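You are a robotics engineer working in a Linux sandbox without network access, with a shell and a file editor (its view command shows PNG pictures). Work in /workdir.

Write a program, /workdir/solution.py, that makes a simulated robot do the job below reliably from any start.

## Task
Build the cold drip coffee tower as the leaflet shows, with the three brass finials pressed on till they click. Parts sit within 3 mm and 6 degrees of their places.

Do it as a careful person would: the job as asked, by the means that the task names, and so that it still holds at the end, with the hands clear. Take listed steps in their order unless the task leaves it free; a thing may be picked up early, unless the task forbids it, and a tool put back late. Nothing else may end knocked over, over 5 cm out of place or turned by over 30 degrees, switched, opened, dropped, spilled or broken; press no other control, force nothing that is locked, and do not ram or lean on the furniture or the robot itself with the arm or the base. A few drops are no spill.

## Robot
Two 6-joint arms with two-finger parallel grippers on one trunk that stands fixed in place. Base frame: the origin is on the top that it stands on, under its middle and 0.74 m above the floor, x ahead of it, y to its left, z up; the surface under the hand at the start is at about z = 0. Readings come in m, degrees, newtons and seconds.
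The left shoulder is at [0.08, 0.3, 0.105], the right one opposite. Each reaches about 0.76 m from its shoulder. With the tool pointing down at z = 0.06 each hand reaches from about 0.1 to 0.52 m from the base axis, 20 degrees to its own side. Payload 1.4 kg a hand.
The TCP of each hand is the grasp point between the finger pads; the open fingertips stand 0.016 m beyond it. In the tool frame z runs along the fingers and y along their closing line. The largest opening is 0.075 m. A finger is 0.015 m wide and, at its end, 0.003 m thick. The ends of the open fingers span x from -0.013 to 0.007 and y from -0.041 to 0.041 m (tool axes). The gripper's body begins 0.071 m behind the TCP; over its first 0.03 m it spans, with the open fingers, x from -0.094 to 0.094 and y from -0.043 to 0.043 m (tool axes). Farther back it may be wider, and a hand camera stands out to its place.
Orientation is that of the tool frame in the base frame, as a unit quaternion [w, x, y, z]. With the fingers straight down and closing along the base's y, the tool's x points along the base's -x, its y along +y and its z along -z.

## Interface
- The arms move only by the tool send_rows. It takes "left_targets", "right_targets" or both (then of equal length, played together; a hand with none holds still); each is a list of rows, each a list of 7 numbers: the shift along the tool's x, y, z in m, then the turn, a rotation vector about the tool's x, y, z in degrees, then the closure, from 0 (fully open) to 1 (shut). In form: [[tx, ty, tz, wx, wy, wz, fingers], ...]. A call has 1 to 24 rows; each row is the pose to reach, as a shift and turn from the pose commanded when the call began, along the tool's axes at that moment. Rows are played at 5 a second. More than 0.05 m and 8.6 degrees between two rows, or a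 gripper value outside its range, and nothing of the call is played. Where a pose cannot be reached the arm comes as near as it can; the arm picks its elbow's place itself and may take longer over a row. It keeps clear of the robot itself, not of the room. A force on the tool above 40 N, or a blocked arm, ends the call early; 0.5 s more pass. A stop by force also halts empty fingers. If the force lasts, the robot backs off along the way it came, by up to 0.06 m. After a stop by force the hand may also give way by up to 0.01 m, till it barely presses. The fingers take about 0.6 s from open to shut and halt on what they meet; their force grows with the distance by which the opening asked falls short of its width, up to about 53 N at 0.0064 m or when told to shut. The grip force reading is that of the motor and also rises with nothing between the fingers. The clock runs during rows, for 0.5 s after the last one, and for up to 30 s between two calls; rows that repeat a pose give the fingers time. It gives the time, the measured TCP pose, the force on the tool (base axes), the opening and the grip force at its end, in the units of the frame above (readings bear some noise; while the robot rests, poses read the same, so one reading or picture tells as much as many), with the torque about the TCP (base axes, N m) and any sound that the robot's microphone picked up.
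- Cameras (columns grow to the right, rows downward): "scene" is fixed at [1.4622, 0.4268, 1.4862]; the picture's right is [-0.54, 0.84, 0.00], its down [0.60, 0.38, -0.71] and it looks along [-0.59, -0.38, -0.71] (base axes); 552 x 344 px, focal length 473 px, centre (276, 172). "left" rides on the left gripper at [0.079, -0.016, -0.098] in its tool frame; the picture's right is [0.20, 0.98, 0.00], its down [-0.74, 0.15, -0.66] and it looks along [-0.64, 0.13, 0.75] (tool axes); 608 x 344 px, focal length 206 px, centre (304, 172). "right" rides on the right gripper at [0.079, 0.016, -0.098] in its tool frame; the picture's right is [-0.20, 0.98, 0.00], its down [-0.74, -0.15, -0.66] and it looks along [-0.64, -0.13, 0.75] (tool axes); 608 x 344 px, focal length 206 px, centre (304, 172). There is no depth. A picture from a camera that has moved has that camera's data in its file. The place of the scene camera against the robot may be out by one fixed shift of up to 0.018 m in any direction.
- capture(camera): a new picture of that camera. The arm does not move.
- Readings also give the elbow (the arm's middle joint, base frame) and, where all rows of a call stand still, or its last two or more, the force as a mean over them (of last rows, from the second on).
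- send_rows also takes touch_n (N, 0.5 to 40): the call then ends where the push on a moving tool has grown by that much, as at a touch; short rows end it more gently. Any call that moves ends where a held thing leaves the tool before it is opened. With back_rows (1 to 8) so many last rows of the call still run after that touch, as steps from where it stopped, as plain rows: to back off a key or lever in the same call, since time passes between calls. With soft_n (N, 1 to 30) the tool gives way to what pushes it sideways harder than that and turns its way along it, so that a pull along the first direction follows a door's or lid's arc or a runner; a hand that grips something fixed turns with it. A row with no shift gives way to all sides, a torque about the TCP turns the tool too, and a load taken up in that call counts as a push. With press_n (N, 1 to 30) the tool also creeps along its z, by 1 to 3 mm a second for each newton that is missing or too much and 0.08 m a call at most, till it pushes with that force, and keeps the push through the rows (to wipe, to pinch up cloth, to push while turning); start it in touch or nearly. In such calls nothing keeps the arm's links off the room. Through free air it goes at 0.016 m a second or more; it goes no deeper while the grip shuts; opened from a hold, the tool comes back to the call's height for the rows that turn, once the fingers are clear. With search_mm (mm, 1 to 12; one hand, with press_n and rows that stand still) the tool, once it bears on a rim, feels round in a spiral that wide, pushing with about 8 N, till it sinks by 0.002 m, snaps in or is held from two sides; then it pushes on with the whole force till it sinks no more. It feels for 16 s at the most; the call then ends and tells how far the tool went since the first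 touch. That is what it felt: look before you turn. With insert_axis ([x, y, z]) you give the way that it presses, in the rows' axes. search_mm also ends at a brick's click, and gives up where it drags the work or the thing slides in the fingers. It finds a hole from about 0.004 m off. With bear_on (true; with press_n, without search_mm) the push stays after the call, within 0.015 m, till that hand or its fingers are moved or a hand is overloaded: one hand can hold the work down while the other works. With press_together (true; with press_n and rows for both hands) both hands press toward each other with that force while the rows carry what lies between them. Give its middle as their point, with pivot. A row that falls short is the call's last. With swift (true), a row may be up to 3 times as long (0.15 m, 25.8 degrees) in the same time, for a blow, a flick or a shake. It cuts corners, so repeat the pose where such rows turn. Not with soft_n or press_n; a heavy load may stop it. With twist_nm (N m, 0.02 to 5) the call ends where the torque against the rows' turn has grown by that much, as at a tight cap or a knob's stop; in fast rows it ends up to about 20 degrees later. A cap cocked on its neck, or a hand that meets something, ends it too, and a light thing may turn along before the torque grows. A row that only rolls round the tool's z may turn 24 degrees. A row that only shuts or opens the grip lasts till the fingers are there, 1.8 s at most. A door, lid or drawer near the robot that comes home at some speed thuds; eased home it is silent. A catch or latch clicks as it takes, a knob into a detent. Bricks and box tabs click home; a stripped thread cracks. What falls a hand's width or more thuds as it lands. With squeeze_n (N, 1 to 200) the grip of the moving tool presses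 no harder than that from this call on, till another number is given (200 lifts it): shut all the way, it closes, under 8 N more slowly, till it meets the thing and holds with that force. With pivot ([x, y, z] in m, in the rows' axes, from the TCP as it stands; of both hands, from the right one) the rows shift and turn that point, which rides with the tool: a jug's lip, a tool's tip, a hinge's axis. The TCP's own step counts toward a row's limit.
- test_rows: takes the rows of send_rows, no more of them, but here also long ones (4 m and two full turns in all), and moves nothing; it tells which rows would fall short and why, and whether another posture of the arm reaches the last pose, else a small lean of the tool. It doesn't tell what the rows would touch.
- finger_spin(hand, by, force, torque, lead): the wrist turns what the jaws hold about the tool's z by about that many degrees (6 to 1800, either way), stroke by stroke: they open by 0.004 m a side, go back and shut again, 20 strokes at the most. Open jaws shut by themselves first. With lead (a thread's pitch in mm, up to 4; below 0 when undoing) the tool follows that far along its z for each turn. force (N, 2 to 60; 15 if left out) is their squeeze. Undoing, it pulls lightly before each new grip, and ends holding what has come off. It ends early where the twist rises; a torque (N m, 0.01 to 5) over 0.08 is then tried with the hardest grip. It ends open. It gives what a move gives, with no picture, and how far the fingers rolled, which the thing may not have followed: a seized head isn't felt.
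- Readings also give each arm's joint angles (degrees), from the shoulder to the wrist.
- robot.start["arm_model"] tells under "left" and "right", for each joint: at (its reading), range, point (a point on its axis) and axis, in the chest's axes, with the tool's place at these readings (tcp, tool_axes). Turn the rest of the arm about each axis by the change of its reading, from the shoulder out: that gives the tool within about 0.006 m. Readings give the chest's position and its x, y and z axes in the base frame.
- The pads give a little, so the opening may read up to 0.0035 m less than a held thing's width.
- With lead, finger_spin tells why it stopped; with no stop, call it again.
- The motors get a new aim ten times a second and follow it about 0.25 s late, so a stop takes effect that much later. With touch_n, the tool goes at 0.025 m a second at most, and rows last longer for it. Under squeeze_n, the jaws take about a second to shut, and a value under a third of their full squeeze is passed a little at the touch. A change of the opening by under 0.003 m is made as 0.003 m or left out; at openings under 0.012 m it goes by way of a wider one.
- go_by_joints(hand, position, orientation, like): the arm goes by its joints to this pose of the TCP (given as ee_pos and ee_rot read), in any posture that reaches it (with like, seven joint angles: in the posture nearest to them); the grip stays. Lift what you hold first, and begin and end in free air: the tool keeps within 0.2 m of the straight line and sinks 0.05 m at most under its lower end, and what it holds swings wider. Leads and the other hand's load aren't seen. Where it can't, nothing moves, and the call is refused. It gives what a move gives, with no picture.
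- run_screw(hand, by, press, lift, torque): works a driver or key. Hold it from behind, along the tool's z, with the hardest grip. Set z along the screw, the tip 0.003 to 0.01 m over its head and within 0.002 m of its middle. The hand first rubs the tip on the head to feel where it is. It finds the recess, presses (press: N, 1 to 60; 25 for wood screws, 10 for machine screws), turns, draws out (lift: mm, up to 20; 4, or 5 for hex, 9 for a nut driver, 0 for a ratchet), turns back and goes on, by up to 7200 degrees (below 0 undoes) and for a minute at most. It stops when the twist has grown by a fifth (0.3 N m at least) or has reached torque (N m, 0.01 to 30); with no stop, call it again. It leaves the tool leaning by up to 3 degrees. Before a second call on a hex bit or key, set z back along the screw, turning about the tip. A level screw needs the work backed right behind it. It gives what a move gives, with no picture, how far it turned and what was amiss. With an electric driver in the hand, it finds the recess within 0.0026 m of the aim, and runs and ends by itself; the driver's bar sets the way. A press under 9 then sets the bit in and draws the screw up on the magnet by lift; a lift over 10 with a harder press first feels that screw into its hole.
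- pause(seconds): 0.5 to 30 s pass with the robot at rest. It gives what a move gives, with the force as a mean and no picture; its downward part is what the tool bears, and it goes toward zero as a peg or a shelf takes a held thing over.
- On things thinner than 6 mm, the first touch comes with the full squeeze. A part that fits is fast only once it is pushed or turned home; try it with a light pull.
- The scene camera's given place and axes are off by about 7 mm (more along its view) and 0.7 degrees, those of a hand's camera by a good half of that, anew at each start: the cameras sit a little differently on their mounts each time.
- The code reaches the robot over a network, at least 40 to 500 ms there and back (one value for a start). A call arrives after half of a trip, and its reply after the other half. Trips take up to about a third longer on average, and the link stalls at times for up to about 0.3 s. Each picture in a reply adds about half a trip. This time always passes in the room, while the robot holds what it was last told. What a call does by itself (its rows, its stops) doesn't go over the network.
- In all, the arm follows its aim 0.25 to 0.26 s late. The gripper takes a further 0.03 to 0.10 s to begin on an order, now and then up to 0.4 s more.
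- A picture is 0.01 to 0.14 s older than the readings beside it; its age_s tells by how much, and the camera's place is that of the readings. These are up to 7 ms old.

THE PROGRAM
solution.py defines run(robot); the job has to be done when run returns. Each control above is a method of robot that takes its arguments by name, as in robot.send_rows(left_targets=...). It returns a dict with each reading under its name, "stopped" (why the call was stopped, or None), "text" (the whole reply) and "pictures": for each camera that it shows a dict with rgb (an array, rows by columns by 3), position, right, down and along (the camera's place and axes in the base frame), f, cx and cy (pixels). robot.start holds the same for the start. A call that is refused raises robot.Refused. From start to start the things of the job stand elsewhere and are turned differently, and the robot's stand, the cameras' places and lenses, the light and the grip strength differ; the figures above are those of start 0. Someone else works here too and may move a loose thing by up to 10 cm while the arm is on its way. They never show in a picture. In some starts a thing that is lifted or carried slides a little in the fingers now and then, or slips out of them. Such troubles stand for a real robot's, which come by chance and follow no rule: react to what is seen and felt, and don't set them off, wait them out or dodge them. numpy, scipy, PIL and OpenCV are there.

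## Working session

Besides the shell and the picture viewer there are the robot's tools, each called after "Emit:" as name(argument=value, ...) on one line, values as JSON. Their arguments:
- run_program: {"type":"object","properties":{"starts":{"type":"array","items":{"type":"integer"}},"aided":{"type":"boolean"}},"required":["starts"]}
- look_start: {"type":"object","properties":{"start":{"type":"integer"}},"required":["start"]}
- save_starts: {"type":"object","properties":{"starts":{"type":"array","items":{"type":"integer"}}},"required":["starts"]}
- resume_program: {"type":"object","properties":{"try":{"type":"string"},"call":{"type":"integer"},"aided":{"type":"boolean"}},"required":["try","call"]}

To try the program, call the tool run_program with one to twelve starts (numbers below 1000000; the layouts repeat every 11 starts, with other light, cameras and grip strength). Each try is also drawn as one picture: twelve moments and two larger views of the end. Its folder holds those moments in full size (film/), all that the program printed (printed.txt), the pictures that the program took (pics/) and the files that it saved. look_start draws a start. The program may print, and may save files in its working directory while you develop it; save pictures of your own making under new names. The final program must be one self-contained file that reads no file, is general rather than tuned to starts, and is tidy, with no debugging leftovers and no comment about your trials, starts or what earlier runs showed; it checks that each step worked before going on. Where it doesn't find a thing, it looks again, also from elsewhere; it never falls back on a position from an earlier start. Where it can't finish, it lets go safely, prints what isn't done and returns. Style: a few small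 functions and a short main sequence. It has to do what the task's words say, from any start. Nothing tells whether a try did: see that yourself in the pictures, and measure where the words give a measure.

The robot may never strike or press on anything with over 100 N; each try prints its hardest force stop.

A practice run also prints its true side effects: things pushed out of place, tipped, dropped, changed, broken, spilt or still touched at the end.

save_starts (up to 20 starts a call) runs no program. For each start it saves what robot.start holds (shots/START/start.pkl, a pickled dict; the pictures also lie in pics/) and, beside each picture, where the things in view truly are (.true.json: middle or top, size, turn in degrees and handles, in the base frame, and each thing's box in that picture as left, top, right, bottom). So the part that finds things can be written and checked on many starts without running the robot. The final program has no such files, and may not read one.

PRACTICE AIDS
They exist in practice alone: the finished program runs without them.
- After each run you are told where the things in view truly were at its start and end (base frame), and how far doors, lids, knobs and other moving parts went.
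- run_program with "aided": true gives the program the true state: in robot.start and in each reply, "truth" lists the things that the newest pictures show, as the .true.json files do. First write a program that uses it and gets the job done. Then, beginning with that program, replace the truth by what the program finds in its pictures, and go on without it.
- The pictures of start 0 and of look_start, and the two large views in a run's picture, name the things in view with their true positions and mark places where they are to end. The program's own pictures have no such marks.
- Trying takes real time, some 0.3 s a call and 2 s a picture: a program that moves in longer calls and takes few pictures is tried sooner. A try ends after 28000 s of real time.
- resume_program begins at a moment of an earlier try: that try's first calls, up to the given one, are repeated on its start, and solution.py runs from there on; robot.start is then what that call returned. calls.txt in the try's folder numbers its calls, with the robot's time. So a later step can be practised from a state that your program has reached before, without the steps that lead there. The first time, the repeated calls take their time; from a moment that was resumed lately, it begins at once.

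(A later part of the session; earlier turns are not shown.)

```bash
cd /workdir && ls && ls dev src && wc -l src/* && cat src/p8*
```

```text
__pycache__
dev
pics
runs
say.txt
shots
solution.py
src
start0
v
dev:
a1.py
a10.py
a11.py
a12.py
a13.py
a14.py
a2.py
a3.py
a4.py
a5.py
a6.py
a7.py
a8.py
a9.py
base0.py
bench.py
bias.py
bl.py
c1.py
c2.py
c3.py
cam.py
cam2.py
ctr.py
cv.py
dry.py
dry2.py
e1.py
e2.py
e3.py
e4.py
e5.py
e6.py
ed.py
err.py
err2.py
f1.py
fake.py
fell.py
final.py
final_v1.py
first.py
go.py
hov.py
kin.py
kreg.py
lag.py
lf.py
lf2.py
lf3.py
lib.py
lids.py
lifts.py
lk.py
lk2.py
lock.py
meas.py
mk.sh
mont.py
moved.py
prof.py
pv.py
r2.py
reach.py
rect.py
refind.py
refind2.py
reobs.py
rep.py
s1.py
s2.py
s3.py
s4.py
shadow.py
shapefit.py
shares.py
slid.py
slide.py
st.py
sur.py
sur2.py
sur3.py
sv.py
t1.py
t2.py
t3.py
t4.py
t5.py
t6.py
t7.py
t8.py
t9.py
vis0.py
why.py
wrap.py

src:
p1_frames.py
p2_shapes.py
p3_belief.py
p4_vision.py
p5_scene.py
p6_motion.py
p7_finding.py
p8_skills.py
p9_main.py
   154 src/p1_frames.py
   174 src/p2_shapes.py
   214 src/p3_belief.py
   223 src/p4_vision.py
   210 src/p5_scene.py
   104 src/p6_motion.py
   236 src/p7_finding.py
   477 src/p8_skills.py
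   163 src/p9_main.py
  1955 total
# ---------------------------------------------------------------- picking

# In millimetres: the grasp's offset from the part's axis, the height of the fingertips on the part,
# the width held and the opening to come and go with; then the tool's tilts to choose from, and how far
# the pads keep back so that a finger in a round hole bears on both its edges.
Grip = collections.namedtuple('Grip', 'offset tips width opening tilts back', defaults=[0])
GRIPS = {
    'base': Grip(-51.6, 19.5, 19, 36, (0, 10)),
    'drip dish': Grip(40, 6.5, 1.5, 22, (10, 20, 0)),
    'carafe': Grip(0, 77, 46, 70, (20, 30, 10)),
    'funnel': Grip(0, 10, 52, 75, (20, 10, 30, 0)),
    'pale post': Grip(0, 100, 18, 38, (25, 32, 40, 50)),
    'shelf': Grip(-37.2, 2, 35.5, 49, (25, 30, 35, 40, 43), 2.2),
    'coffee cylinder': Grip(0, 70, 56, 75, (35, 45, 55)),
    'filter': Grip(0, 50, 12, 24, (36, 40, 44)),
    'spreader': Grip(0, 7, 56, 75, (35, 40, 45)),
    'dark post': Grip(0, 70, 18, 38, (35, 42, 50, 60)),
    'finial': Grip(0, 5, 20, 38, (55, 52, 48)),
    'globe': Grip(0, 84, 48, 72, (58, 54, 64)),
    'lid': Grip(0, 7, 54, 75, (52, 50, 47)),
    'needle': Grip(0, 106, 20, 38, (80, 85, 76)),
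}
PAD = 0.009  # from the TCP to the middle of the pads
SLIDE = np.r_[0.0025, 0, 0.0025, 0, 0.06, 0]  # the spread of a slide, in the tool's axes
LIFT = 0.015  # how far the hand and its load keep over a part as they come and go


def grasp(kind, side, tilt):
    """The tool's frame in the part's."""
    grip = GRIPS[kind]
    height = (grip.tips + 7 * np.cos(np.radians(tilt)) + 6.3 * np.sin(np.radians(tilt))) * MM
    return shift(grip.offset * MM, -np.sign(side) * grip.back * MM, height) @ pointing(side, tilt) @ shift(z=-PAD)


def holds(kind, pose):
    """The holds to choose from on a part that stands or lies in this pose, the handiest first.

    On a fallen part the last ones have the hand the other way round, and serve only to lay it down better.
    """
    grip, sides = GRIPS[kind], (90, -90)[:1 + bool(GRIPS[kind].offset)]
    if lean(pose) < 30:
        return [grasp(kind, side, tilt) for tilt in (*grip.tilts, 15, 2) for side in sides]
    return [grasp(kind, side, tilt) @ shift(z=-0.002) @ turn('z', roll) for side in sides
            for roll, tilts in ((0, (55, 62, 70, 80, 85, 90)), (180, (90, 130, 140))) for tilt in tilts]


def clearance(kind, pose):
    """How far the open fingers must rise to be clear of a part in this pose."""
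    return (carry(pose, SHAPES[kind].corners) - carry(pose, [[0, 0, GRIPS[kind].tips * MM]]))[:, 2].max() + 0.004


def open_space(scene, arm, kind, *touched):
    """The room as an arm meets it with its fingers opened for a part."""
    return Space(scene, arm, touched, [(jaws(GRIPS[kind].opening * MM), np.eye(4))])


def hover_height(kind):
    """How far a part keeps over its seat's mouth until it is seen not to have slid askew."""
    return LIFT + 0.005 + SHAPES[kind].high @ [0.25, 0, 0.08]


def easiest(space, kind, pose, hold, depth=0.01, mouth=None):
    """How easily a part in this pose is reached with this hold, there and straight above, and in which spin.

    Up to the depth the tool should keep its tilt, and its camera should see the mouth, if there is one.
    """
    heights = np.array([0, depth + 0.004, max(depth + hover_height(kind), clearance(kind, pose) + LIFT)])
    upright = shift(z=heights) @ (pose @ spins(kind))[:, None] @ hold
    tools = space.arm.relieved(upright, upright)
    tipped = np.degrees(norm((tools - upright)[:, 1, :3, 2], axis=1))
    strain = np.nan_to_num(norm((space.arm.reach(tools[:, 0])[:, 4:] - [90, 0]) / 90, axis=1))
    ease = np.minimum(space.ease(tools), 1.2 - tipped / 5) * (1 - 0.1 * strain)
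    if mouth is not None:
        cameras = space.arm.camera_at(tools[:, 1])
        for number in np.flatnonzero(ease > 0):
            seen = (off_centre(cameras[number, None], mouth)[0] < 1.1
                    and space.open_view(cameras[number, :3, 3], mouth, 0.01, space.touched))
            ease[number] *= 1 if seen else 0.7
    return ease.max(), spins(kind)[ease.argmax()]


def easiest_at(scene, seat, hold):
    space = open_space(scene, scene.arms['right'], seat.kind, seat.holder)
    return easiest(space, seat.kind, seat.pose, hold, seat.depth, seat.mouth)


def takings(scene, arm, parts, seat):
    """The ways for an arm to take one of the parts, each with its merit, which is small unless it suits the seat."""
    first = seat.kind == 'shelf' and min(parts, key=lambda part: norm(part.pose[:2, 3] - SHOULDER))
    for rank, hold in enumerate(holds(seat.kind, parts[0].pose)):
        placing = easiest_at(scene, seat, hold)[0] if arm.hand == 'right' else 0
        for part in parts:
            picking, spin = easiest(open_space(scene, arm, part.kind, part, part.parent), part.kind, part.pose, hold)
            ease = min(1.5 * picking, placing) * (1 - 0.04 * rank / (1 + bool(GRIPS[part.kind].offset)))
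            if picking > 0:
                yield max(ease, 0) + 0.05 * picking + (part is first and ease > 0.3), arm, part, spin, hold, 180 - lean(hold), picking, placing


def choose(scene, parts, seat):
    """Settles which arm works, and returns the part to take and the hold on it."""
    options = [*takings(scene, scene.arms['right'], parts, seat)]
    if all(option[0] < 0.045 for option in options):
        options += takings(scene, scene.arms['left'], parts, seat)
    if not options:
        parts[0].root.lose()
        raise Trouble(f'there is no way to hold the {seat.kind}')
    _, scene.worker, part, spin, hold, *info = max(options, key=lambda option: option[0])
    say('choose', seat.kind, np.array(info), part.pose[:3, 3], round(lean(part.pose)), *['LEFT'] * (scene.worker.hand == 'left'))
    part.rest = part.rest @ spin
    return part, hold


def follow_slide(scene, views, part):
    """Tries whether the held part has clearly slid along the jaws' faces, and raises if that has tipped it."""
    before, trials = scene.belief.mean[part.slot].copy(), []
    weights = np.sqrt([len(view.contour(part)[0]) + 1 for view in views])
    for angle in (None, 0, -9, 9, -18, 18, -27, 27):
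        with scene.belief.trial():
            if angle is not None:
                scene.belief.mean[part.slot][4] += np.radians(angle)
                part.loosen(SLIDE)
            shares = np.nan_to_num([view.fit(part, need=0.3) for view in views], nan=0.5)
            twist = scene.belief.mean[part.slot] - before
        tipped = abs(twist[4]) > np.radians(7)
        handicap = (1 + tipped) * (angle is not None) / norm(weights)
        trials.append((np.average(shares, weights=weights) - handicap, twist, tipped))
        if angle is None and shares.min() > 0.68:
            break
    merit, twist, tipped = max(trials, key=lambda trial: trial[0])
    say('slide?', np.round([trial[0] for trial in trials], 2), np.degrees(twist[4]).round(1)) if merit > trials[0][0] or tipped else None
    if merit > 0.35 and (tipped or merit > trials[0][0]):
        scene.belief.mean[part.slot] += twist
        part.loosen(SLIDE)
        if tipped:
            raise Trouble(f'the {part.kind} has slid in the fingers')


def observe(scene, thing, arms=(), need=0.45, part=None):
    """Takes pictures and fits a thing, then the part in or just out of the hand, then whatever else is near.

    The plainest piece of what the thing is built into goes first, so that the rest is sought close by. The working
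    hand's camera judges the part's distance poorly, so that is left to the other as far as it looks from the side.
    Returns the best share found of the outline of each thing in sight.
    """
    worker, views, shares = scene.worker, [look(scene, arm) for arm in arms or [scene.worker]], {}
    near = [other for other in scene.things
            if other.known and other is not part and norm(other.pose[:3, 3] - thing.pose[:3, 3]) < 0.22]
    pile, leaders = [other for other in near if other.root is thing.root], {}

    def fit(view, other, need):
        share = view.fit(other, need)
        if share >= shares.get(other, 0):
            shares[other] = share
        DEV.setdefault('shares', {})[view.arm.hand, other] = share  # DEV

    for view in views:
        view.fit(view.arm.fingers)
        leaders[view] = max(pile, key=lambda other: (view.contour(other)[3] != GLASS).sum())
        for other in dict.fromkeys([leaders[view], thing]):
            fit(view, other, need if other in (thing, thing.root) else 0.55)
        if view.arm is not worker:
            view.fit(worker.fingers, need=0.6)
    if worker.load and len(views) > 1:
        follow_slide(scene, views, worker.load)
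    for view in views:
        if part:
            own, other = (unit(part.middle - arm.camera.pose[:3, 3]) for arm in (worker, view.arm))
            part.loosen_along(0.002 * own * (1 - (own @ other) ** 2) * (len(view.contour(part)[0]) >= 5))
            fit(view, part, 0.35)
        for other in near:
            if other not in (leaders[view], thing):
                fit(view, other, 0.65)
    return shares


def take_hold(scene, part, hold):
    """Brings the open fingers down round a part, checking on the way that it is there, and shuts them."""
    arm, grip, top = scene.worker, GRIPS[part.kind], clearance(part.kind, part.pose)
    above = shift(z=top + LIFT) @ part.pose @ hold
    set_jaws(scene, arm, grip.opening * MM)
    travel(scene, arm, arm.reach(arm.relieved(above, above)))
    part.root.loosen(spread(5, 0, 0, 2.5) if part.root.kind == 'rack' else spread(2, 0, 0, 1))
    sure = 0.3 if scene.failures > 3 else 0.4 if part.hints or part.root.hints or part.kind == 'needle' else 0.52
    for heights, need in (((top + LIFT, top / 2 + 0.003), sure), ((top / 2, 0), 0.25)):
        part.loosen(spread(1.5 if part.root is part else 0.7, 0, 0, 0))
        shares = observe(scene, part, need=max(need, 0.4))
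        say('pick', np.round([shares.get(part.root, np.nan), shares.get(part, np.nan)], 2), (to_twist(inv(part.pose) @ arm.pose @ inv(hold)) * 1000).round(1))
        if shares.get(part, 1) < need or part.root.kind == 'rack' and shares.get(part.root, 1) < 0.35:
            (part if part.built or shares.get(part.root, 0) > 0.5 else part.root).lose()
            raise Trouble(f'the {part.kind} is not where it was')
        for height, within in zip(heights, (0.005, 0.0012 + heights[1] / 4)):
            rest = settle(scene, arm, arm.fingers, shift(z=height) @ part.pose @ hold, within)
            if rest > within + 0.006:
                raise Trouble(f'the hand does not get to the {part.kind}')
    if rest > within:
        push(scene, arm, part.middle, np.zeros(3))
    set_jaws(scene, arm, 0)
    say('closed', arm.opening, (to_twist(inv(part.pose) @ arm.pose @ inv(hold)) * 1000).round(1))
    if abs(arm.opening - grip.width * MM) > min(0.005, grip.width * MM * 0.3 + 0.0025) or arm.opening < 0.0008:
        let_go(scene, part)
        part.lose()
        raise Trouble(f'the fingers have missed the {part.kind}')


def let_go(scene, part):
    """Opens the fingers and lifts them clear of the part."""
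    arm = scene.worker
    arm.load = None
    set_jaws(scene, arm, GRIPS[part.kind].opening * MM)
    settle(scene, arm, arm.fingers, shift(z=clearance(part.kind, part.pose) + LIFT) @ arm.pose, 0.004, 0.006)


def withdraw(scene):
    """Lifts the working hand straight up until its load, or else its fingers, are clear of everything."""
    arm, rises = scene.worker, np.arange(0.01, 0.125, 0.004)
    thing = arm.load or arm.fingers
    clear = scene.gap(thing, shift(z=rises) @ thing.pose) > 0.008
    goal = shift(z=rises[clear.argmax()] + 0.01) @ arm.pose
    glide(scene, arm, arm.relieved(goal, goal), 0.004)


def draw_out(scene, needle):
    """Rights the needle in its narrow hole and lifts it. While it binds and holds the hand back, rocks it."""
    arm, (x, y, z) = scene.worker, needle.pose[:3, 3]
    upright = turn('z', np.degrees(np.arctan2(needle.pose[1, 0], needle.pose[0, 0])))
    settle(scene, arm, needle, shift(x, y, z) @ upright, 0.001)
    glide(scene, arm, shift(z=0.035) @ arm.pose, 0.004)
    for heading in range(0, 420, 60):
        say('rise', round(1000 * (needle.pose[2, 3] - z), 1), round(lean(needle.pose), 1), arm.reply['right_ft_force'])
        if needle.pose[2, 3] > z + 0.02:
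            return
        rocked = shift(x, y, needle.pose[2, 3]) @ turn('z', heading) @ turn('x', 3.5) @ turn('z', -heading) @ upright
        glide(scene, arm, rocked @ inv(needle.pose) @ arm.pose, 0.003)
    settle(scene, arm, needle, shift(x, y, z) @ upright, 0.002)
    let_go(scene, needle)
    needle.lose()
    raise Trouble('the needle does not come out of its hole')


def pick(scene, part, hold):
    """Lifts a part. The jaws centre it between them and leave it as it is along their faces."""
    arm, pad = scene.worker, shift(z=PAD)
    take_hold(scene, part, hold)
    off = to_twist(inv(arm.pose @ pad) @ part.pose @ hold @ pad) * [1, 0, 1, 0, 1, 0]
    arm.load, arm.width, part.hints = part, arm.opening, [part.pose]
    pivot = arm.pose @ pad
    part.put(arm.fingers, pivot @ from_twist(off) @ inv(hold @ pad), spread(1.5, 1.5, 1.5, 1.5), pivot)
    if part.kind == 'needle' and lean(part.pose) < 15:
        draw_out(scene, part)
    withdraw(scene)
    shares = observe(scene, part)
    say('lifted', arm.opening, round(shares.get(part, -1), 2), (scene.belief.mean[part.slot] * 1000).round(1))


def free_place(scene, part, seat):
    """A free place to lay the held part, where it lay or among the others; if possible one that suits its seat."""
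    space, builder = (open_space(scene, arm, part.kind) for arm in (scene.worker, scene.arms['right']))
    hold, options = inv(part.pose) @ scene.worker.pose, []
    spots = np.r_[RANDOM.dirichlet([0.5] * 3, 300)[:, None] @ RANDOM.choice(scene.ground, (300, 3)),
                  RANDOM.normal(part.hints[0][:2, 3], 0.005, (60, 1, 2))][:, 0]
    for rest in rests(part.kind):
        wanted = [other for other in holds(part.kind, rest)
                  if seat.holder.known and easiest_at(scene, seat, other)[0] > 0.1]
        poses = shift(*spots.T) @ turn('z', RANDOM.uniform(0, 360, len(spots))) @ rest
        gaps = np.minimum(scene.gap(part, poses), RANDOM.uniform(0.025, 0.026, len(spots)))
        for number in np.argsort(-gaps)[:min(200 // len(rests(part.kind)), sum(gaps > 0.008))]:
            ease, spin = easiest(space, part.kind, shift(z=0.006) @ poses[number], hold)
            if ease > 0.2:
                onward = max([easiest(builder, part.kind, poses[number], other)[0] for other in wanted], default=0)
                options.append((min(ease, 0.7) + 2 * np.clip(onward, 0, 0.9) + 20 * gaps[number] - lean(rest) / 360,
                                poses[number] @ spin))
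    if not options:
        raise Trouble(f'there is no place to lay the {part.kind}')
    say('free place', len(options), max(options, key=lambda option: option[0])[0])
    return max(options, key=lambda option: option[0])[1]


def set_down(scene, seat):
    """Lays the held part on the table."""
    arm = scene.worker
    part, pose = arm.load, free_place(scene, arm.load, seat)
    above = shift(z=hover_height(part.kind)) @ pose
    travel(scene, arm, arm.reach(arm.relieved(above @ inv(part.pose) @ arm.pose, above)))
    observe(scene, part)
    settle(scene, arm, part, shift(z=0.006) @ pose, 0.003)
    glide(scene, arm, shift(z=-0.011) @ arm.pose, 0.003)
    push(scene, arm, part.middle, np.zeros(3))
    part.put(scene.belief, pose, spread(6, 0, 0, 5), shift(*part.middle))
    let_go(scene, part)
    shares = observe(scene, part)
    say('laid', shares.get(part), part.pose[:3, 3], lean(part.pose))


# ---------------------------------------------------------------- placing

PECKS = [0, 0, *(0.0016 * np.exp(2j * np.pi * np.arange(5) / 5)), *(0.003 * np.exp(2j * np.pi * np.arange(0.5, 6) / 6))]


def misfit(part, seat):
    """The part's foot in the seat's frame."""
    return (inv(seat.pose) @ part.pose)[:3, 3]


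def watch(scene, part, seat, spin, across):
    """Brings the left camera, if it can, to where it sees the seat's mouth and is out of the right arm's way."""
    arm, watcher, expected = scene.worker, scene.arms['left'], []
    if watcher.opening > 0.02:
        set_jaws(scene, watcher, 0.012)
    for height in (0, max(clearance(part.kind, seat.pose) + LIFT, seat.depth + hover_height(part.kind))):
        tool = shift(z=height) @ seat.pose @ spin @ inv(part.pose) @ arm.pose
        real = arm.physical(arm.reach(arm.relieved(tool, tool)))
        expected += arm.bodies(real, [(jaws(GRIPS[part.kind].opening * MM), np.eye(4))])[1:]
    space, distance = Space(scene, watcher, expected=expected), min(0.14 + part.shape.radius, 0.19)
    with contextlib.suppress(Unreachable):
        posture = viewpoint(space, seat.mouth, distance, 28, across, part.shape.high[0] + 0.01, [part, seat.holder])
        travel(scene, watcher, posture)


def inspect(scene, part, seat, tag=''):
    """Looks at a part and its holder with both hands' cameras."""
    DEV['shares'] = {}  # DEV
    shares, right = observe(scene, seat.holder, scene.arms.values(), part=part), scene.worker
    rel = adjoint(inv(shift(*seat.mouth))) @ (part.jacobian - seat.holder.jacobian)
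    say(tag, np.round([DEV['shares'].get((h, t), np.nan) for h in MIRROR for t in (seat.holder, part)], 2), (misfit(part, seat) * 1000).round(1), round(lean(inv(seat.pose) @ part.pose), 1), 'sd', (1000 * np.sqrt(np.diag(rel @ scene.belief.cov @ rel.T))[:3]).round(1), 'lag', (right.command - right.joints).round(1))
    return shares


def doubt(part, seat):
    """The level direction in which the part's foot is least surely known against its seat, times that spread."""
    effect = (adjoint(inv(shift(*part.pose[:3, 3]))) @ (part.jacobian - seat.holder.jacobian))[:2]
    variance, axes = np.linalg.eigh(effect @ part.belief.cov @ effect.T)
    return axes[:, 1] * np.sqrt(variance[1])


def hover(scene, part, seat, spin):
    """Carries the part over its seat and measures both afresh, since either may have shifted on the way."""
    arm, above = scene.worker, seat.pose @ shift(z=seat.depth + hover_height(part.kind)) @ spin
    travel(scene, arm, arm.reach(arm.relieved(above @ inv(part.pose) @ arm.pose, above)))
    watch(scene, part, seat, spin, seat.mouth - arm.camera.pose[:3, 3])
    part.loosen(spread(2.5, 2.5, 2, 2))
    tower = [thing for thing in scene.things if thing.built and thing.known]
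    for thing in tower:
        thing.loosen(spread(0.3, 0.1, 0.1, 0.2))
    shares = inspect(scene, part, seat, 'hover')
    if shares.get(seat.holder, 0) < 0.35:
        seat.holder.loosen(spread(2, 1, 1, 1))
        if max([shares[thing] for thing in tower if thing in shares], default=1) < 0.45:
            seat.holder.root.lose()
        raise Trouble(f'the {seat.holder.kind} is not where it was')
    fallen = [post for post in scene.every('pale post', 'dark post')
              if post.parent is seat.holder and shares.get(post, 1) < 0.25]
    if fallen and part.kind == 'shelf':
        set_down(scene, seat)
        for post in fallen:
            post.built = None
            post.lose()
        raise Trouble('a post is missing')


def lower(scene, part, seat, aim):
    """Lowers the part into its seat, a deep one in stages; returns whether it got there."""
    arm = scene.worker
    for height in [*np.arange(seat.depth - 0.011, 0.01, -0.03), 0]:
        goal = seat.pose @ shift(z=height - 0.0015) @ aim
        glide(scene, arm, arm.relieved(goal @ inv(part.pose) @ arm.pose, goal), 0.003)
        part.loosen(spread(0.5, 0.5, 0.5, 0.5))
        seat.holder.loosen(spread(1.5 if seat.holder.kind == 'carafe' else 0.3, 0, 0, 0))
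        inspect(scene, part, seat, 'down')
        if not seat.holds(part, height):
            return False
    return True


def insert(scene, part, seat, spin):
    """Lines the part up over its seat and lowers it; where it lands on the rim, tries again a little to one side."""
    arm, drift = scene.worker, np.zeros(2)
    for attempt, peck in enumerate(PECKS):
        aim = shift(*np.array([peck.real, peck.imag]) - drift) @ spin
        if attempt == 1:
            watch(scene, part, seat, spin, seat.mouth - scene.arms['left'].camera.pose[:3, 3])
        for _ in range(3):
            settle(scene, arm, part, seat.pose @ shift(z=seat.depth + 0.004) @ aim, 0.0008)
            shares = inspect(scene, part, seat, 'near')
            if norm(doubt(part, seat)) > 0.0011:
                watch(scene, part, seat, spin, doubt(part, seat))
                shares = inspect(scene, part, seat, 'near2')
            if norm(misfit(part, seat)[:2] - aim[:2, 3]) < 0.0009 or shares.get(part, 1) < 0.3:
                break
        if shares.get(part, 1) < 0.3:
            break
        start = misfit(part, seat)[:2]
        if lower(scene, part, seat, aim):
            return
        drift += (np.clip(misfit(part, seat)[:2] - start, -0.003, 0.003) - drift) / 2
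        push(scene, arm, part.pose[:3, 3], np.zeros(3))
        settle(scene, arm, part, shift(z=0.005) @ part.pose, 0.002)
    withdraw(scene)
    set_down(scene, seat)
    raise Trouble(f'the {part.kind} does not go in')


def centre(scene, part, seat):
    """Shifts the carafe, which has play in its dish, onto the tower's axis: by its neck or by the funnel in it."""
    arm, stack = scene.worker, [part] + [seat.holder] * (part.kind == 'funnel')
    for _ in range(6):
        off = seat.holder.root.pose[:2, 3] - np.mean([thing.pose[:2, 3] for thing in stack], axis=0)
        say('centre', (off * 1000).round(1))
        if norm(off) < 0.001:
            break
        glide(scene, arm, shift(*off) @ arm.pose)
        stack[-1].loosen(spread(1, 0, 0.3, 0))
        inspect(scene, part, seat, 'centred')


def release(scene, part, seat):
    """Lets go of a part in its seat and makes sure that it stays down and upright."""
    part.put(seat.holder, seat.pose, spread(1.2, 2, 1.5, 1))
    let_go(scene, part)
    if inspect(scene, part, seat, 'after').get(part, 0) < 0.45:
        part.lose()
    if not part.known or not seat.holds(part, 0.001) or lean(part.pose) > 5:
        raise Trouble(f'the {part.kind} is not in its place')
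    if part.kind != 'finial':
        scene.belief.measure(np.eye(len(scene.belief.mean))[part.slot][2:5] * [[1], [0.06], [0.06]],
                             -scene.belief.mean[part.slot][2:5] * [1, 0.06, 0.06], 0.0005)


def place(scene, part, seat):
    """Puts the held part in its seat. If the hold does not allow it, lays it down to be taken anew."""
    ease, spin = easiest_at(scene, seat, inv(part.pose) @ scene.worker.pose)
    if ease <= 0 or scene.worker.hand == 'left':
        set_down(scene, seat)
        raise Trouble(f'the {part.kind} needs another hold')
    hover(scene, part, seat, spin)
    insert(scene, part, seat, spin)
    if part.kind in ('carafe', 'funnel'):
        centre(scene, part, seat)
    release(scene, part, seat)


def pressing_hold(scene, part):
    """The hold on a seated finial that leaves the wrist the most room to press."""
    arm, space, options = scene.worker, open_space(scene, scene.worker, part.kind, part, part.parent), []
    for tilt, spin in itertools.product(range(50, 76, 5), turn('z', np.arange(0, 360, 5))):
        tool = part.pose @ spin @ grasp(part.kind, 0, tilt)
        joints = arm.reach(tool)
        if arm.headroom(joints).min() > 5:
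            give = yielding(arm, joints, part.pose[:3, 3], [0, 0, -1])[3]
            force = (LIMITS[1, 3] - arm.reading_for(joints)[3]) / give
            ease = space.ease(np.array([[tool, shift(z=clearance(part.kind, part.pose) + LIFT) @ tool]]))[0]
            if ease > 0:
                merit = min(force / 24, 1) + 0.4 * min(ease, 0.7) - 0.001 * (tilt + abs(joints[4] - 90))
                options.append((merit, inv(part.pose) @ tool, tilt, force, ease))
    if not options:
        raise Trouble('there is no way to press the finial')
    say('pressing', np.array(max(options, key=lambda option: option[0])[2:]))
    return max(options, key=lambda option: option[0])[1]


def press_home(scene, part):
    """Takes a seated finial anew and presses it straight down, harder and harder, until it clicks."""
    arm, clicks = scene.worker, scene.clicks
    if not part.known:
        raise Trouble('the finial is not on its post')
    take_hold(scene, part, pressing_hold(scene, part))
    for force in (5, 10, 14, 17, 20, 23, 26):
        reply = push(scene, arm, part.pose[:3, 3], [0, 0, -force])
        say('press', force, reply['right_ft_force'], (arm.pose[:3, 3] * 1000).round(1), arm.command.round(1), (arm.command - arm.joints).round(1))
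        if scene.clicks > clicks:
            break
    for force in (force / 2, 2, 0):
        push(scene, arm, part.pose[:3, 3], [0, 0, -force])
    let_go(scene, part)
    if scene.clicks == clicks:
        raise Trouble('the finial has not clicked')
```

```bash
cd /workdir && cat src/p9* && cat dev/dry.py
```

```text
# ---------------------------------------------------------------- the job

# What goes on what; in millimetres, the height of its foot over that of its holder, and how deep it engages.
Step = collections.namedtuple('Step', 'name kind on hole height depth')
STEPS = [
    Step('drip dish', 'drip dish', 'base', None, 19, 5),
    Step('carafe', 'carafe', 'drip dish', None, 3, 13),
    Step('funnel', 'funnel', 'carafe', None, 80, 8),
    *[Step(f'pale post {hole + 1}', 'pale post', 'base', hole, 10, 14) for hole in range(3)],
    Step('lower shelf', 'shelf', 'base', None, 149, 26),
    Step('coffee cylinder', 'coffee cylinder', 'lower shelf', None, -8, 20),
    Step('filter', 'filter', 'coffee cylinder', None, 24, 71),
    Step('spreader', 'spreader', 'coffee cylinder', None, 89, 6),
    *[Step(f'dark post {hole + 1}', 'dark post', 'lower shelf', hole, 12, 14) for hole in range(3)],
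    Step('upper shelf', 'shelf', 'lower shelf', None, 127, 22),
    *[Step(f'finial {hole + 1}', 'finial', 'upper shelf', hole, 12, 10) for hole in range(3)],
    Step('globe', 'globe', 'upper shelf', None, -4, 16),
    Step('lid', 'lid', 'globe', None, 92, 6),
    Step('needle', 'needle', 'lid', None, -87, 104),
]


class Seat:
    """The place where a part belongs, riding on its holder."""

    def __init__(self, holder, step):
        self.holder, self.kind, self.depth = holder, step.kind, step.depth * MM
        self.slack = np.clip(self.depth / 2, 0.003, 0.0055)  # how much too high a seated part may seem
        self.offset = shift(z=step.height * MM) @ (np.eye(4) if step.hole is None else HOLES[step.hole])

    @property
    def pose(self):
        return self.holder.pose @ self.offset

    @property
    def mouth(self):
        return (self.pose @ shift(z=self.depth))[:3, 3]

    def holds(self, part, height):
        """Whether a part is in the seat, and not beside it, down to about this height."""
        off = misfit(part, self)
        return off[2] < height + self.slack and norm(off[:2]) < 0.0036 + 2 * norm(doubt(part, self))


def roomier(scene, base):
    """A pose close to the base's own, and clear of other things, in which the arm is least cramped as it builds."""
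    x, y, angle = np.mgrid[-0.045:0.046:0.005, -0.045:0.046:0.005, -24:25:4].reshape(3, -1)
    moved = np.hypot(x, y) + 0.0003 * abs(angle)
    poses, moved = (shift(x, y) @ base.pose @ turn('z', angle))[moved < 0.046], moved[moved < 0.046]
    reach = norm((poses[:, None] @ [np.eye(4), *HOLES])[..., :2, 3] - SHOULDER, axis=-1)
    gap = np.concatenate([scene.gap(base, some) for some in np.array_split(poses, 50)])
    merit = np.minimum(reach[:, 1:].min(1), 0.19) + 0.5 * np.minimum(reach[:, 0], 0.235) - 0.15 * moved
    return poses[np.argmax(merit - 2 * np.maximum(0.02 - gap, 0))]


def drag(scene, base, goal):
    """Takes the base by the web on its leading side and draws it over the table."""
    arm = scene.worker = scene.arms['right']
    space, start, options = open_space(scene, arm, 'base', base), base.pose, []
    for spin, side, tilt in itertools.product(spins('base'), (90, -90), GRIPS['base'].tilts):
        hold = spin @ grasp('base', side, tilt)
        ease = space.ease(np.array([[shift(z=z) @ pose @ hold for pose in (start, goal) for z in (0, 0.025)]]))[0]
        leading = unit(hold[:2, 3]) @ unit((inv(start) @ goal)[:2, 3])
        options.append((min(ease, 1) + 0.3 * leading - 0.005 * tilt - 9 * (ease <= 0), hold))
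    merit, hold = max(options, key=lambda option: option[0])
    say('drag', merit, start[:3, 3], to_twist(inv(start) @ goal))
    take_hold(scene, base, hold)
    for share in np.linspace(0, 1, 2 + int(apart(start, goal) / 0.005))[1:]:
        eased = start @ from_twist(share * to_twist(inv(start) @ goal)) @ shift(z=0.003)
        settle(scene, arm, arm.fingers, eased @ hold, 0.004)
        say('dragging', round(share, 2), (to_twist(inv(goal @ hold) @ arm.pose) * 1000).round(1), arm.reply['right_ft_force'], arm.opening, (arm.command - arm.joints).round(1))
    push(scene, arm, goal[:3, 3], np.zeros(3))
    base.put(scene.belief, goal, spread(6, 0, 0, 6))
    let_go(scene, base)
    shares = observe(scene, base)
    say('dragged', shares.get(base), to_twist(inv(goal) @ base.pose))


def make_room(scene, seat):
    """Draws the base a little away from the right shoulder if need be, and numbers its holes, the nearest last."""
    base = seat.holder
    goal = roomier(scene, base)
    if apart(base.pose, goal) > 0.006:
        if scene.worker.load:
            set_down(scene, seat)
        drag(scene, base, goal)
    base.rest = base.rest @ min(spins('base'), key=lambda spin: norm((base.pose @ spin @ HOLES[2])[:2, 3] - SHOULDER))
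    scene.site = base.pose


def seat_for(scene, step):
    return Seat(next(thing for thing in scene.things if thing.built == step.on), step)


def build(scene, step):
    """Puts the step's part in its place, going on from wherever an earlier attempt has left things."""
    seat = seat_for(scene, step)
    parts = [thing for thing in scene.every(step.kind) if not thing.built]
    for thing in [seat.holder, *parts]:
        if not thing.known:
            relocate(scene, thing.root)
    park(scene, scene.arms['left'])
    if step is STEPS[0] and (scene.site is None or apart(seat.holder.pose, scene.site) > 0.02):
        make_room(scene, seat)
    if not scene.worker.load:
        pick(scene, *choose(scene, [part for part in parts if part.hints][:1] or parts, seat))
    part = scene.worker.load
    place(scene, part, seat)
    part.built = step.name


def build_up_to(scene, number):
    """Builds a step, and before it any earlier one whose part has gone missing."""
    for step in STEPS[:number + 1]:
        if not any(thing.built == step.name for thing in scene.things):
            build(scene, step)


def persist(scene, name, attempts, action, *arguments):
    """Tries an action until it works, drawing the hand back after each failure; returns whether it did."""
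    for attempt in range(attempts):
        scene.failures = attempt
        try:
            action(scene, *arguments)
            return True
        except (Trouble, ValueError, scene.robot.Refused) as trouble:
            print(f'{name}: {trouble}')
            say('TROUBLE', name, trouble, _tb.format_exc() if isinstance(trouble, ValueError) else '')
        arm = scene.worker
        arm.loosen(3)
        with contextlib.suppress(Trouble, scene.robot.Refused):
            if not arm.load:
                set_jaws(scene, arm, arm.opening + 0.016 * (arm.closure == 1))
            withdraw(scene)
        if scene.knocks >= 3:
            break
    return False


def assemble(scene):
    """Takes the steps in their order for as long as they work; returns what is left undone."""
    undone = []
    for number, step in enumerate(STEPS):
        if any(thing.built == step.name for thing in scene.things): continue  # DEV
        dev_step(scene, number, step)  # DEV
        if not persist(scene, step.name, 8, build_up_to, number):
            if scene.worker.load:
                persist(scene, 'laying down', 3, set_down, seat_for(scene, step))
            return undone + [later.name for later in STEPS[number:]]
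        part = next(thing for thing in scene.things if thing.built == step.name)
        if step.kind == 'finial' and not persist(scene, step.name, 3, press_home, part):
            undone.append('pressing ' + step.name)
    return undone


def run(robot):
    scene = Scene(robot)
    for hand, arm in scene.arms.items():
        View(scene, arm, robot.start['pictures'][hand]).fit(arm.fingers)
    undone = assemble(scene) if persist(scene, 'survey', 3, survey) else [step.name for step in STEPS]
    for arm in scene.arms.values():
        persist(scene, 'parking', 3, park, arm)
    print('Not done: ' + ', '.join(undone) if undone else 'The tower is built.')
"""dry run of the planning with a perfect robot: [FALL=1] python3 dev/dry.py layouts..."""
exec(open('/workdir/dev/lib.py').read())
def send(scene,arm,commands,**o):
    arm.command=np.array(commands[-1]); assert np.isfinite(arm.command).all()
    w=GRIPS[CUR[0]].width*MM if arm is scene.worker else 0
    arm.read({arm.hand+'_joint angles':np.insert(arm.command,2,0),arm.hand+'_opening':max(w,(1-arm.closure)*0.075),'right_ft_force':0})
    scene.clicks+=1
    return {'text':'click','right_ft_force':0,'left_ft_force':0,'stopped':None}
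def observe(scene,thing,hands=('right',),need=0,part=None): return {t:1 for t in scene.things}
def relocate(scene,thing): thing.put(scene.belief,thing.hints[0],spread(1,0,0,1))
CUR=['base']; LOG=[]
def say(*a):
    if a[0]=='choose': LOG.append(('L' if len(a)>5 else '')+'t%d %.2f/%.2f'%tuple(a[2]))
    if a[0]=='pressing': LOG.append('P t%d F%.0f e%.2f'%tuple(a[1]))
    if a[0]=='drag': LOG.append(f'drag {a[1]:.2f} {norm(a[3][:3])*1000:.0f}mm')
    if a[0]=='TROUBLE': LOG.append(f'!{a[2]}')
    if a[0]=='free place': LOG.append(f'free {a[1]} {a[2]:.2f}')
    if a[0]=='dragged': CUR[0]='drip dish'
_drag=drag
def drag(*a): CUR[0]='base'; _drag(*a)
class R: Refused=KeyError
def test(s):
    global print,RANDOM
    sc=restored(pickle.load(open(f'/tmp/fnd/{s}.pkl','rb')),R); out=[]; print=lambda *a:None; RANDOM=np.random.default_rng(s+int(os.environ.get('SEED',0)))
    for a in sc.arms.values(): a.command=a.joints; a.closure=0.84*(a.hand=='left'); a.way=np.zeros(6)
    t0=time.time()
    for step in STEPS:
        CUR[0]=step.kind; LOG.clear(); t1=time.time(); tag=''
        if os.environ.get('FALL') and step.kind in ('carafe','pale post','coffee cylinder','dark post','finial','globe','needle') and step.name[-1] not in '2':
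            p=[t for t in sc.every(step.kind) if not t.built][0]; rest=min(rests(p.kind),key=lambda r:abs(lean(r)-90))
            while True:
                P=shift(*RANDOM.uniform((0.1,-0.7),(0.5,0.1)))@turn('z',RANDOM.uniform(0,360))@rest
                if sc.gap(p,P)>0.005: break
            p.put(sc.belief,P,spread(1,0,0,1)); p.hints=[P]; tag=f'FALLEN {p.middle[:2].round(2)}'
        ok=persist(sc,step.name,4,build,step)
        if ok and step.kind=='finial': persist(sc,step.name,1,press_home,[t for t in sc.things if t.built==step.name][0])
        if tag or not os.environ.get('FALL') or not ok: out.append(f'{step.name:16s} {time.time()-t1:3.0f}s {tag} '+' '.join(dict.fromkeys(LOG))+('' if ok else ' FAIL'))
        if not ok:
            if not tag: break
            seat=seat_for(sc,step); p.put(seat.holder,seat.pose,spread(1,1,1,1)); p.built=step.name; sc.arms['right'].load=None
    return f'== {s} {time.time()-t0:.0f}s\n'+('\n' if os.environ.get('FALL') else ' | ').join(' '.join(o.split()) for o in out)
if __name__=='__main__':
    import multiprocessing as mp
    with mp.Pool(2) as p:
        for r in p.imap(test,[int(a) for a in sys.argv[1:]]): print(r,flush=True)
```

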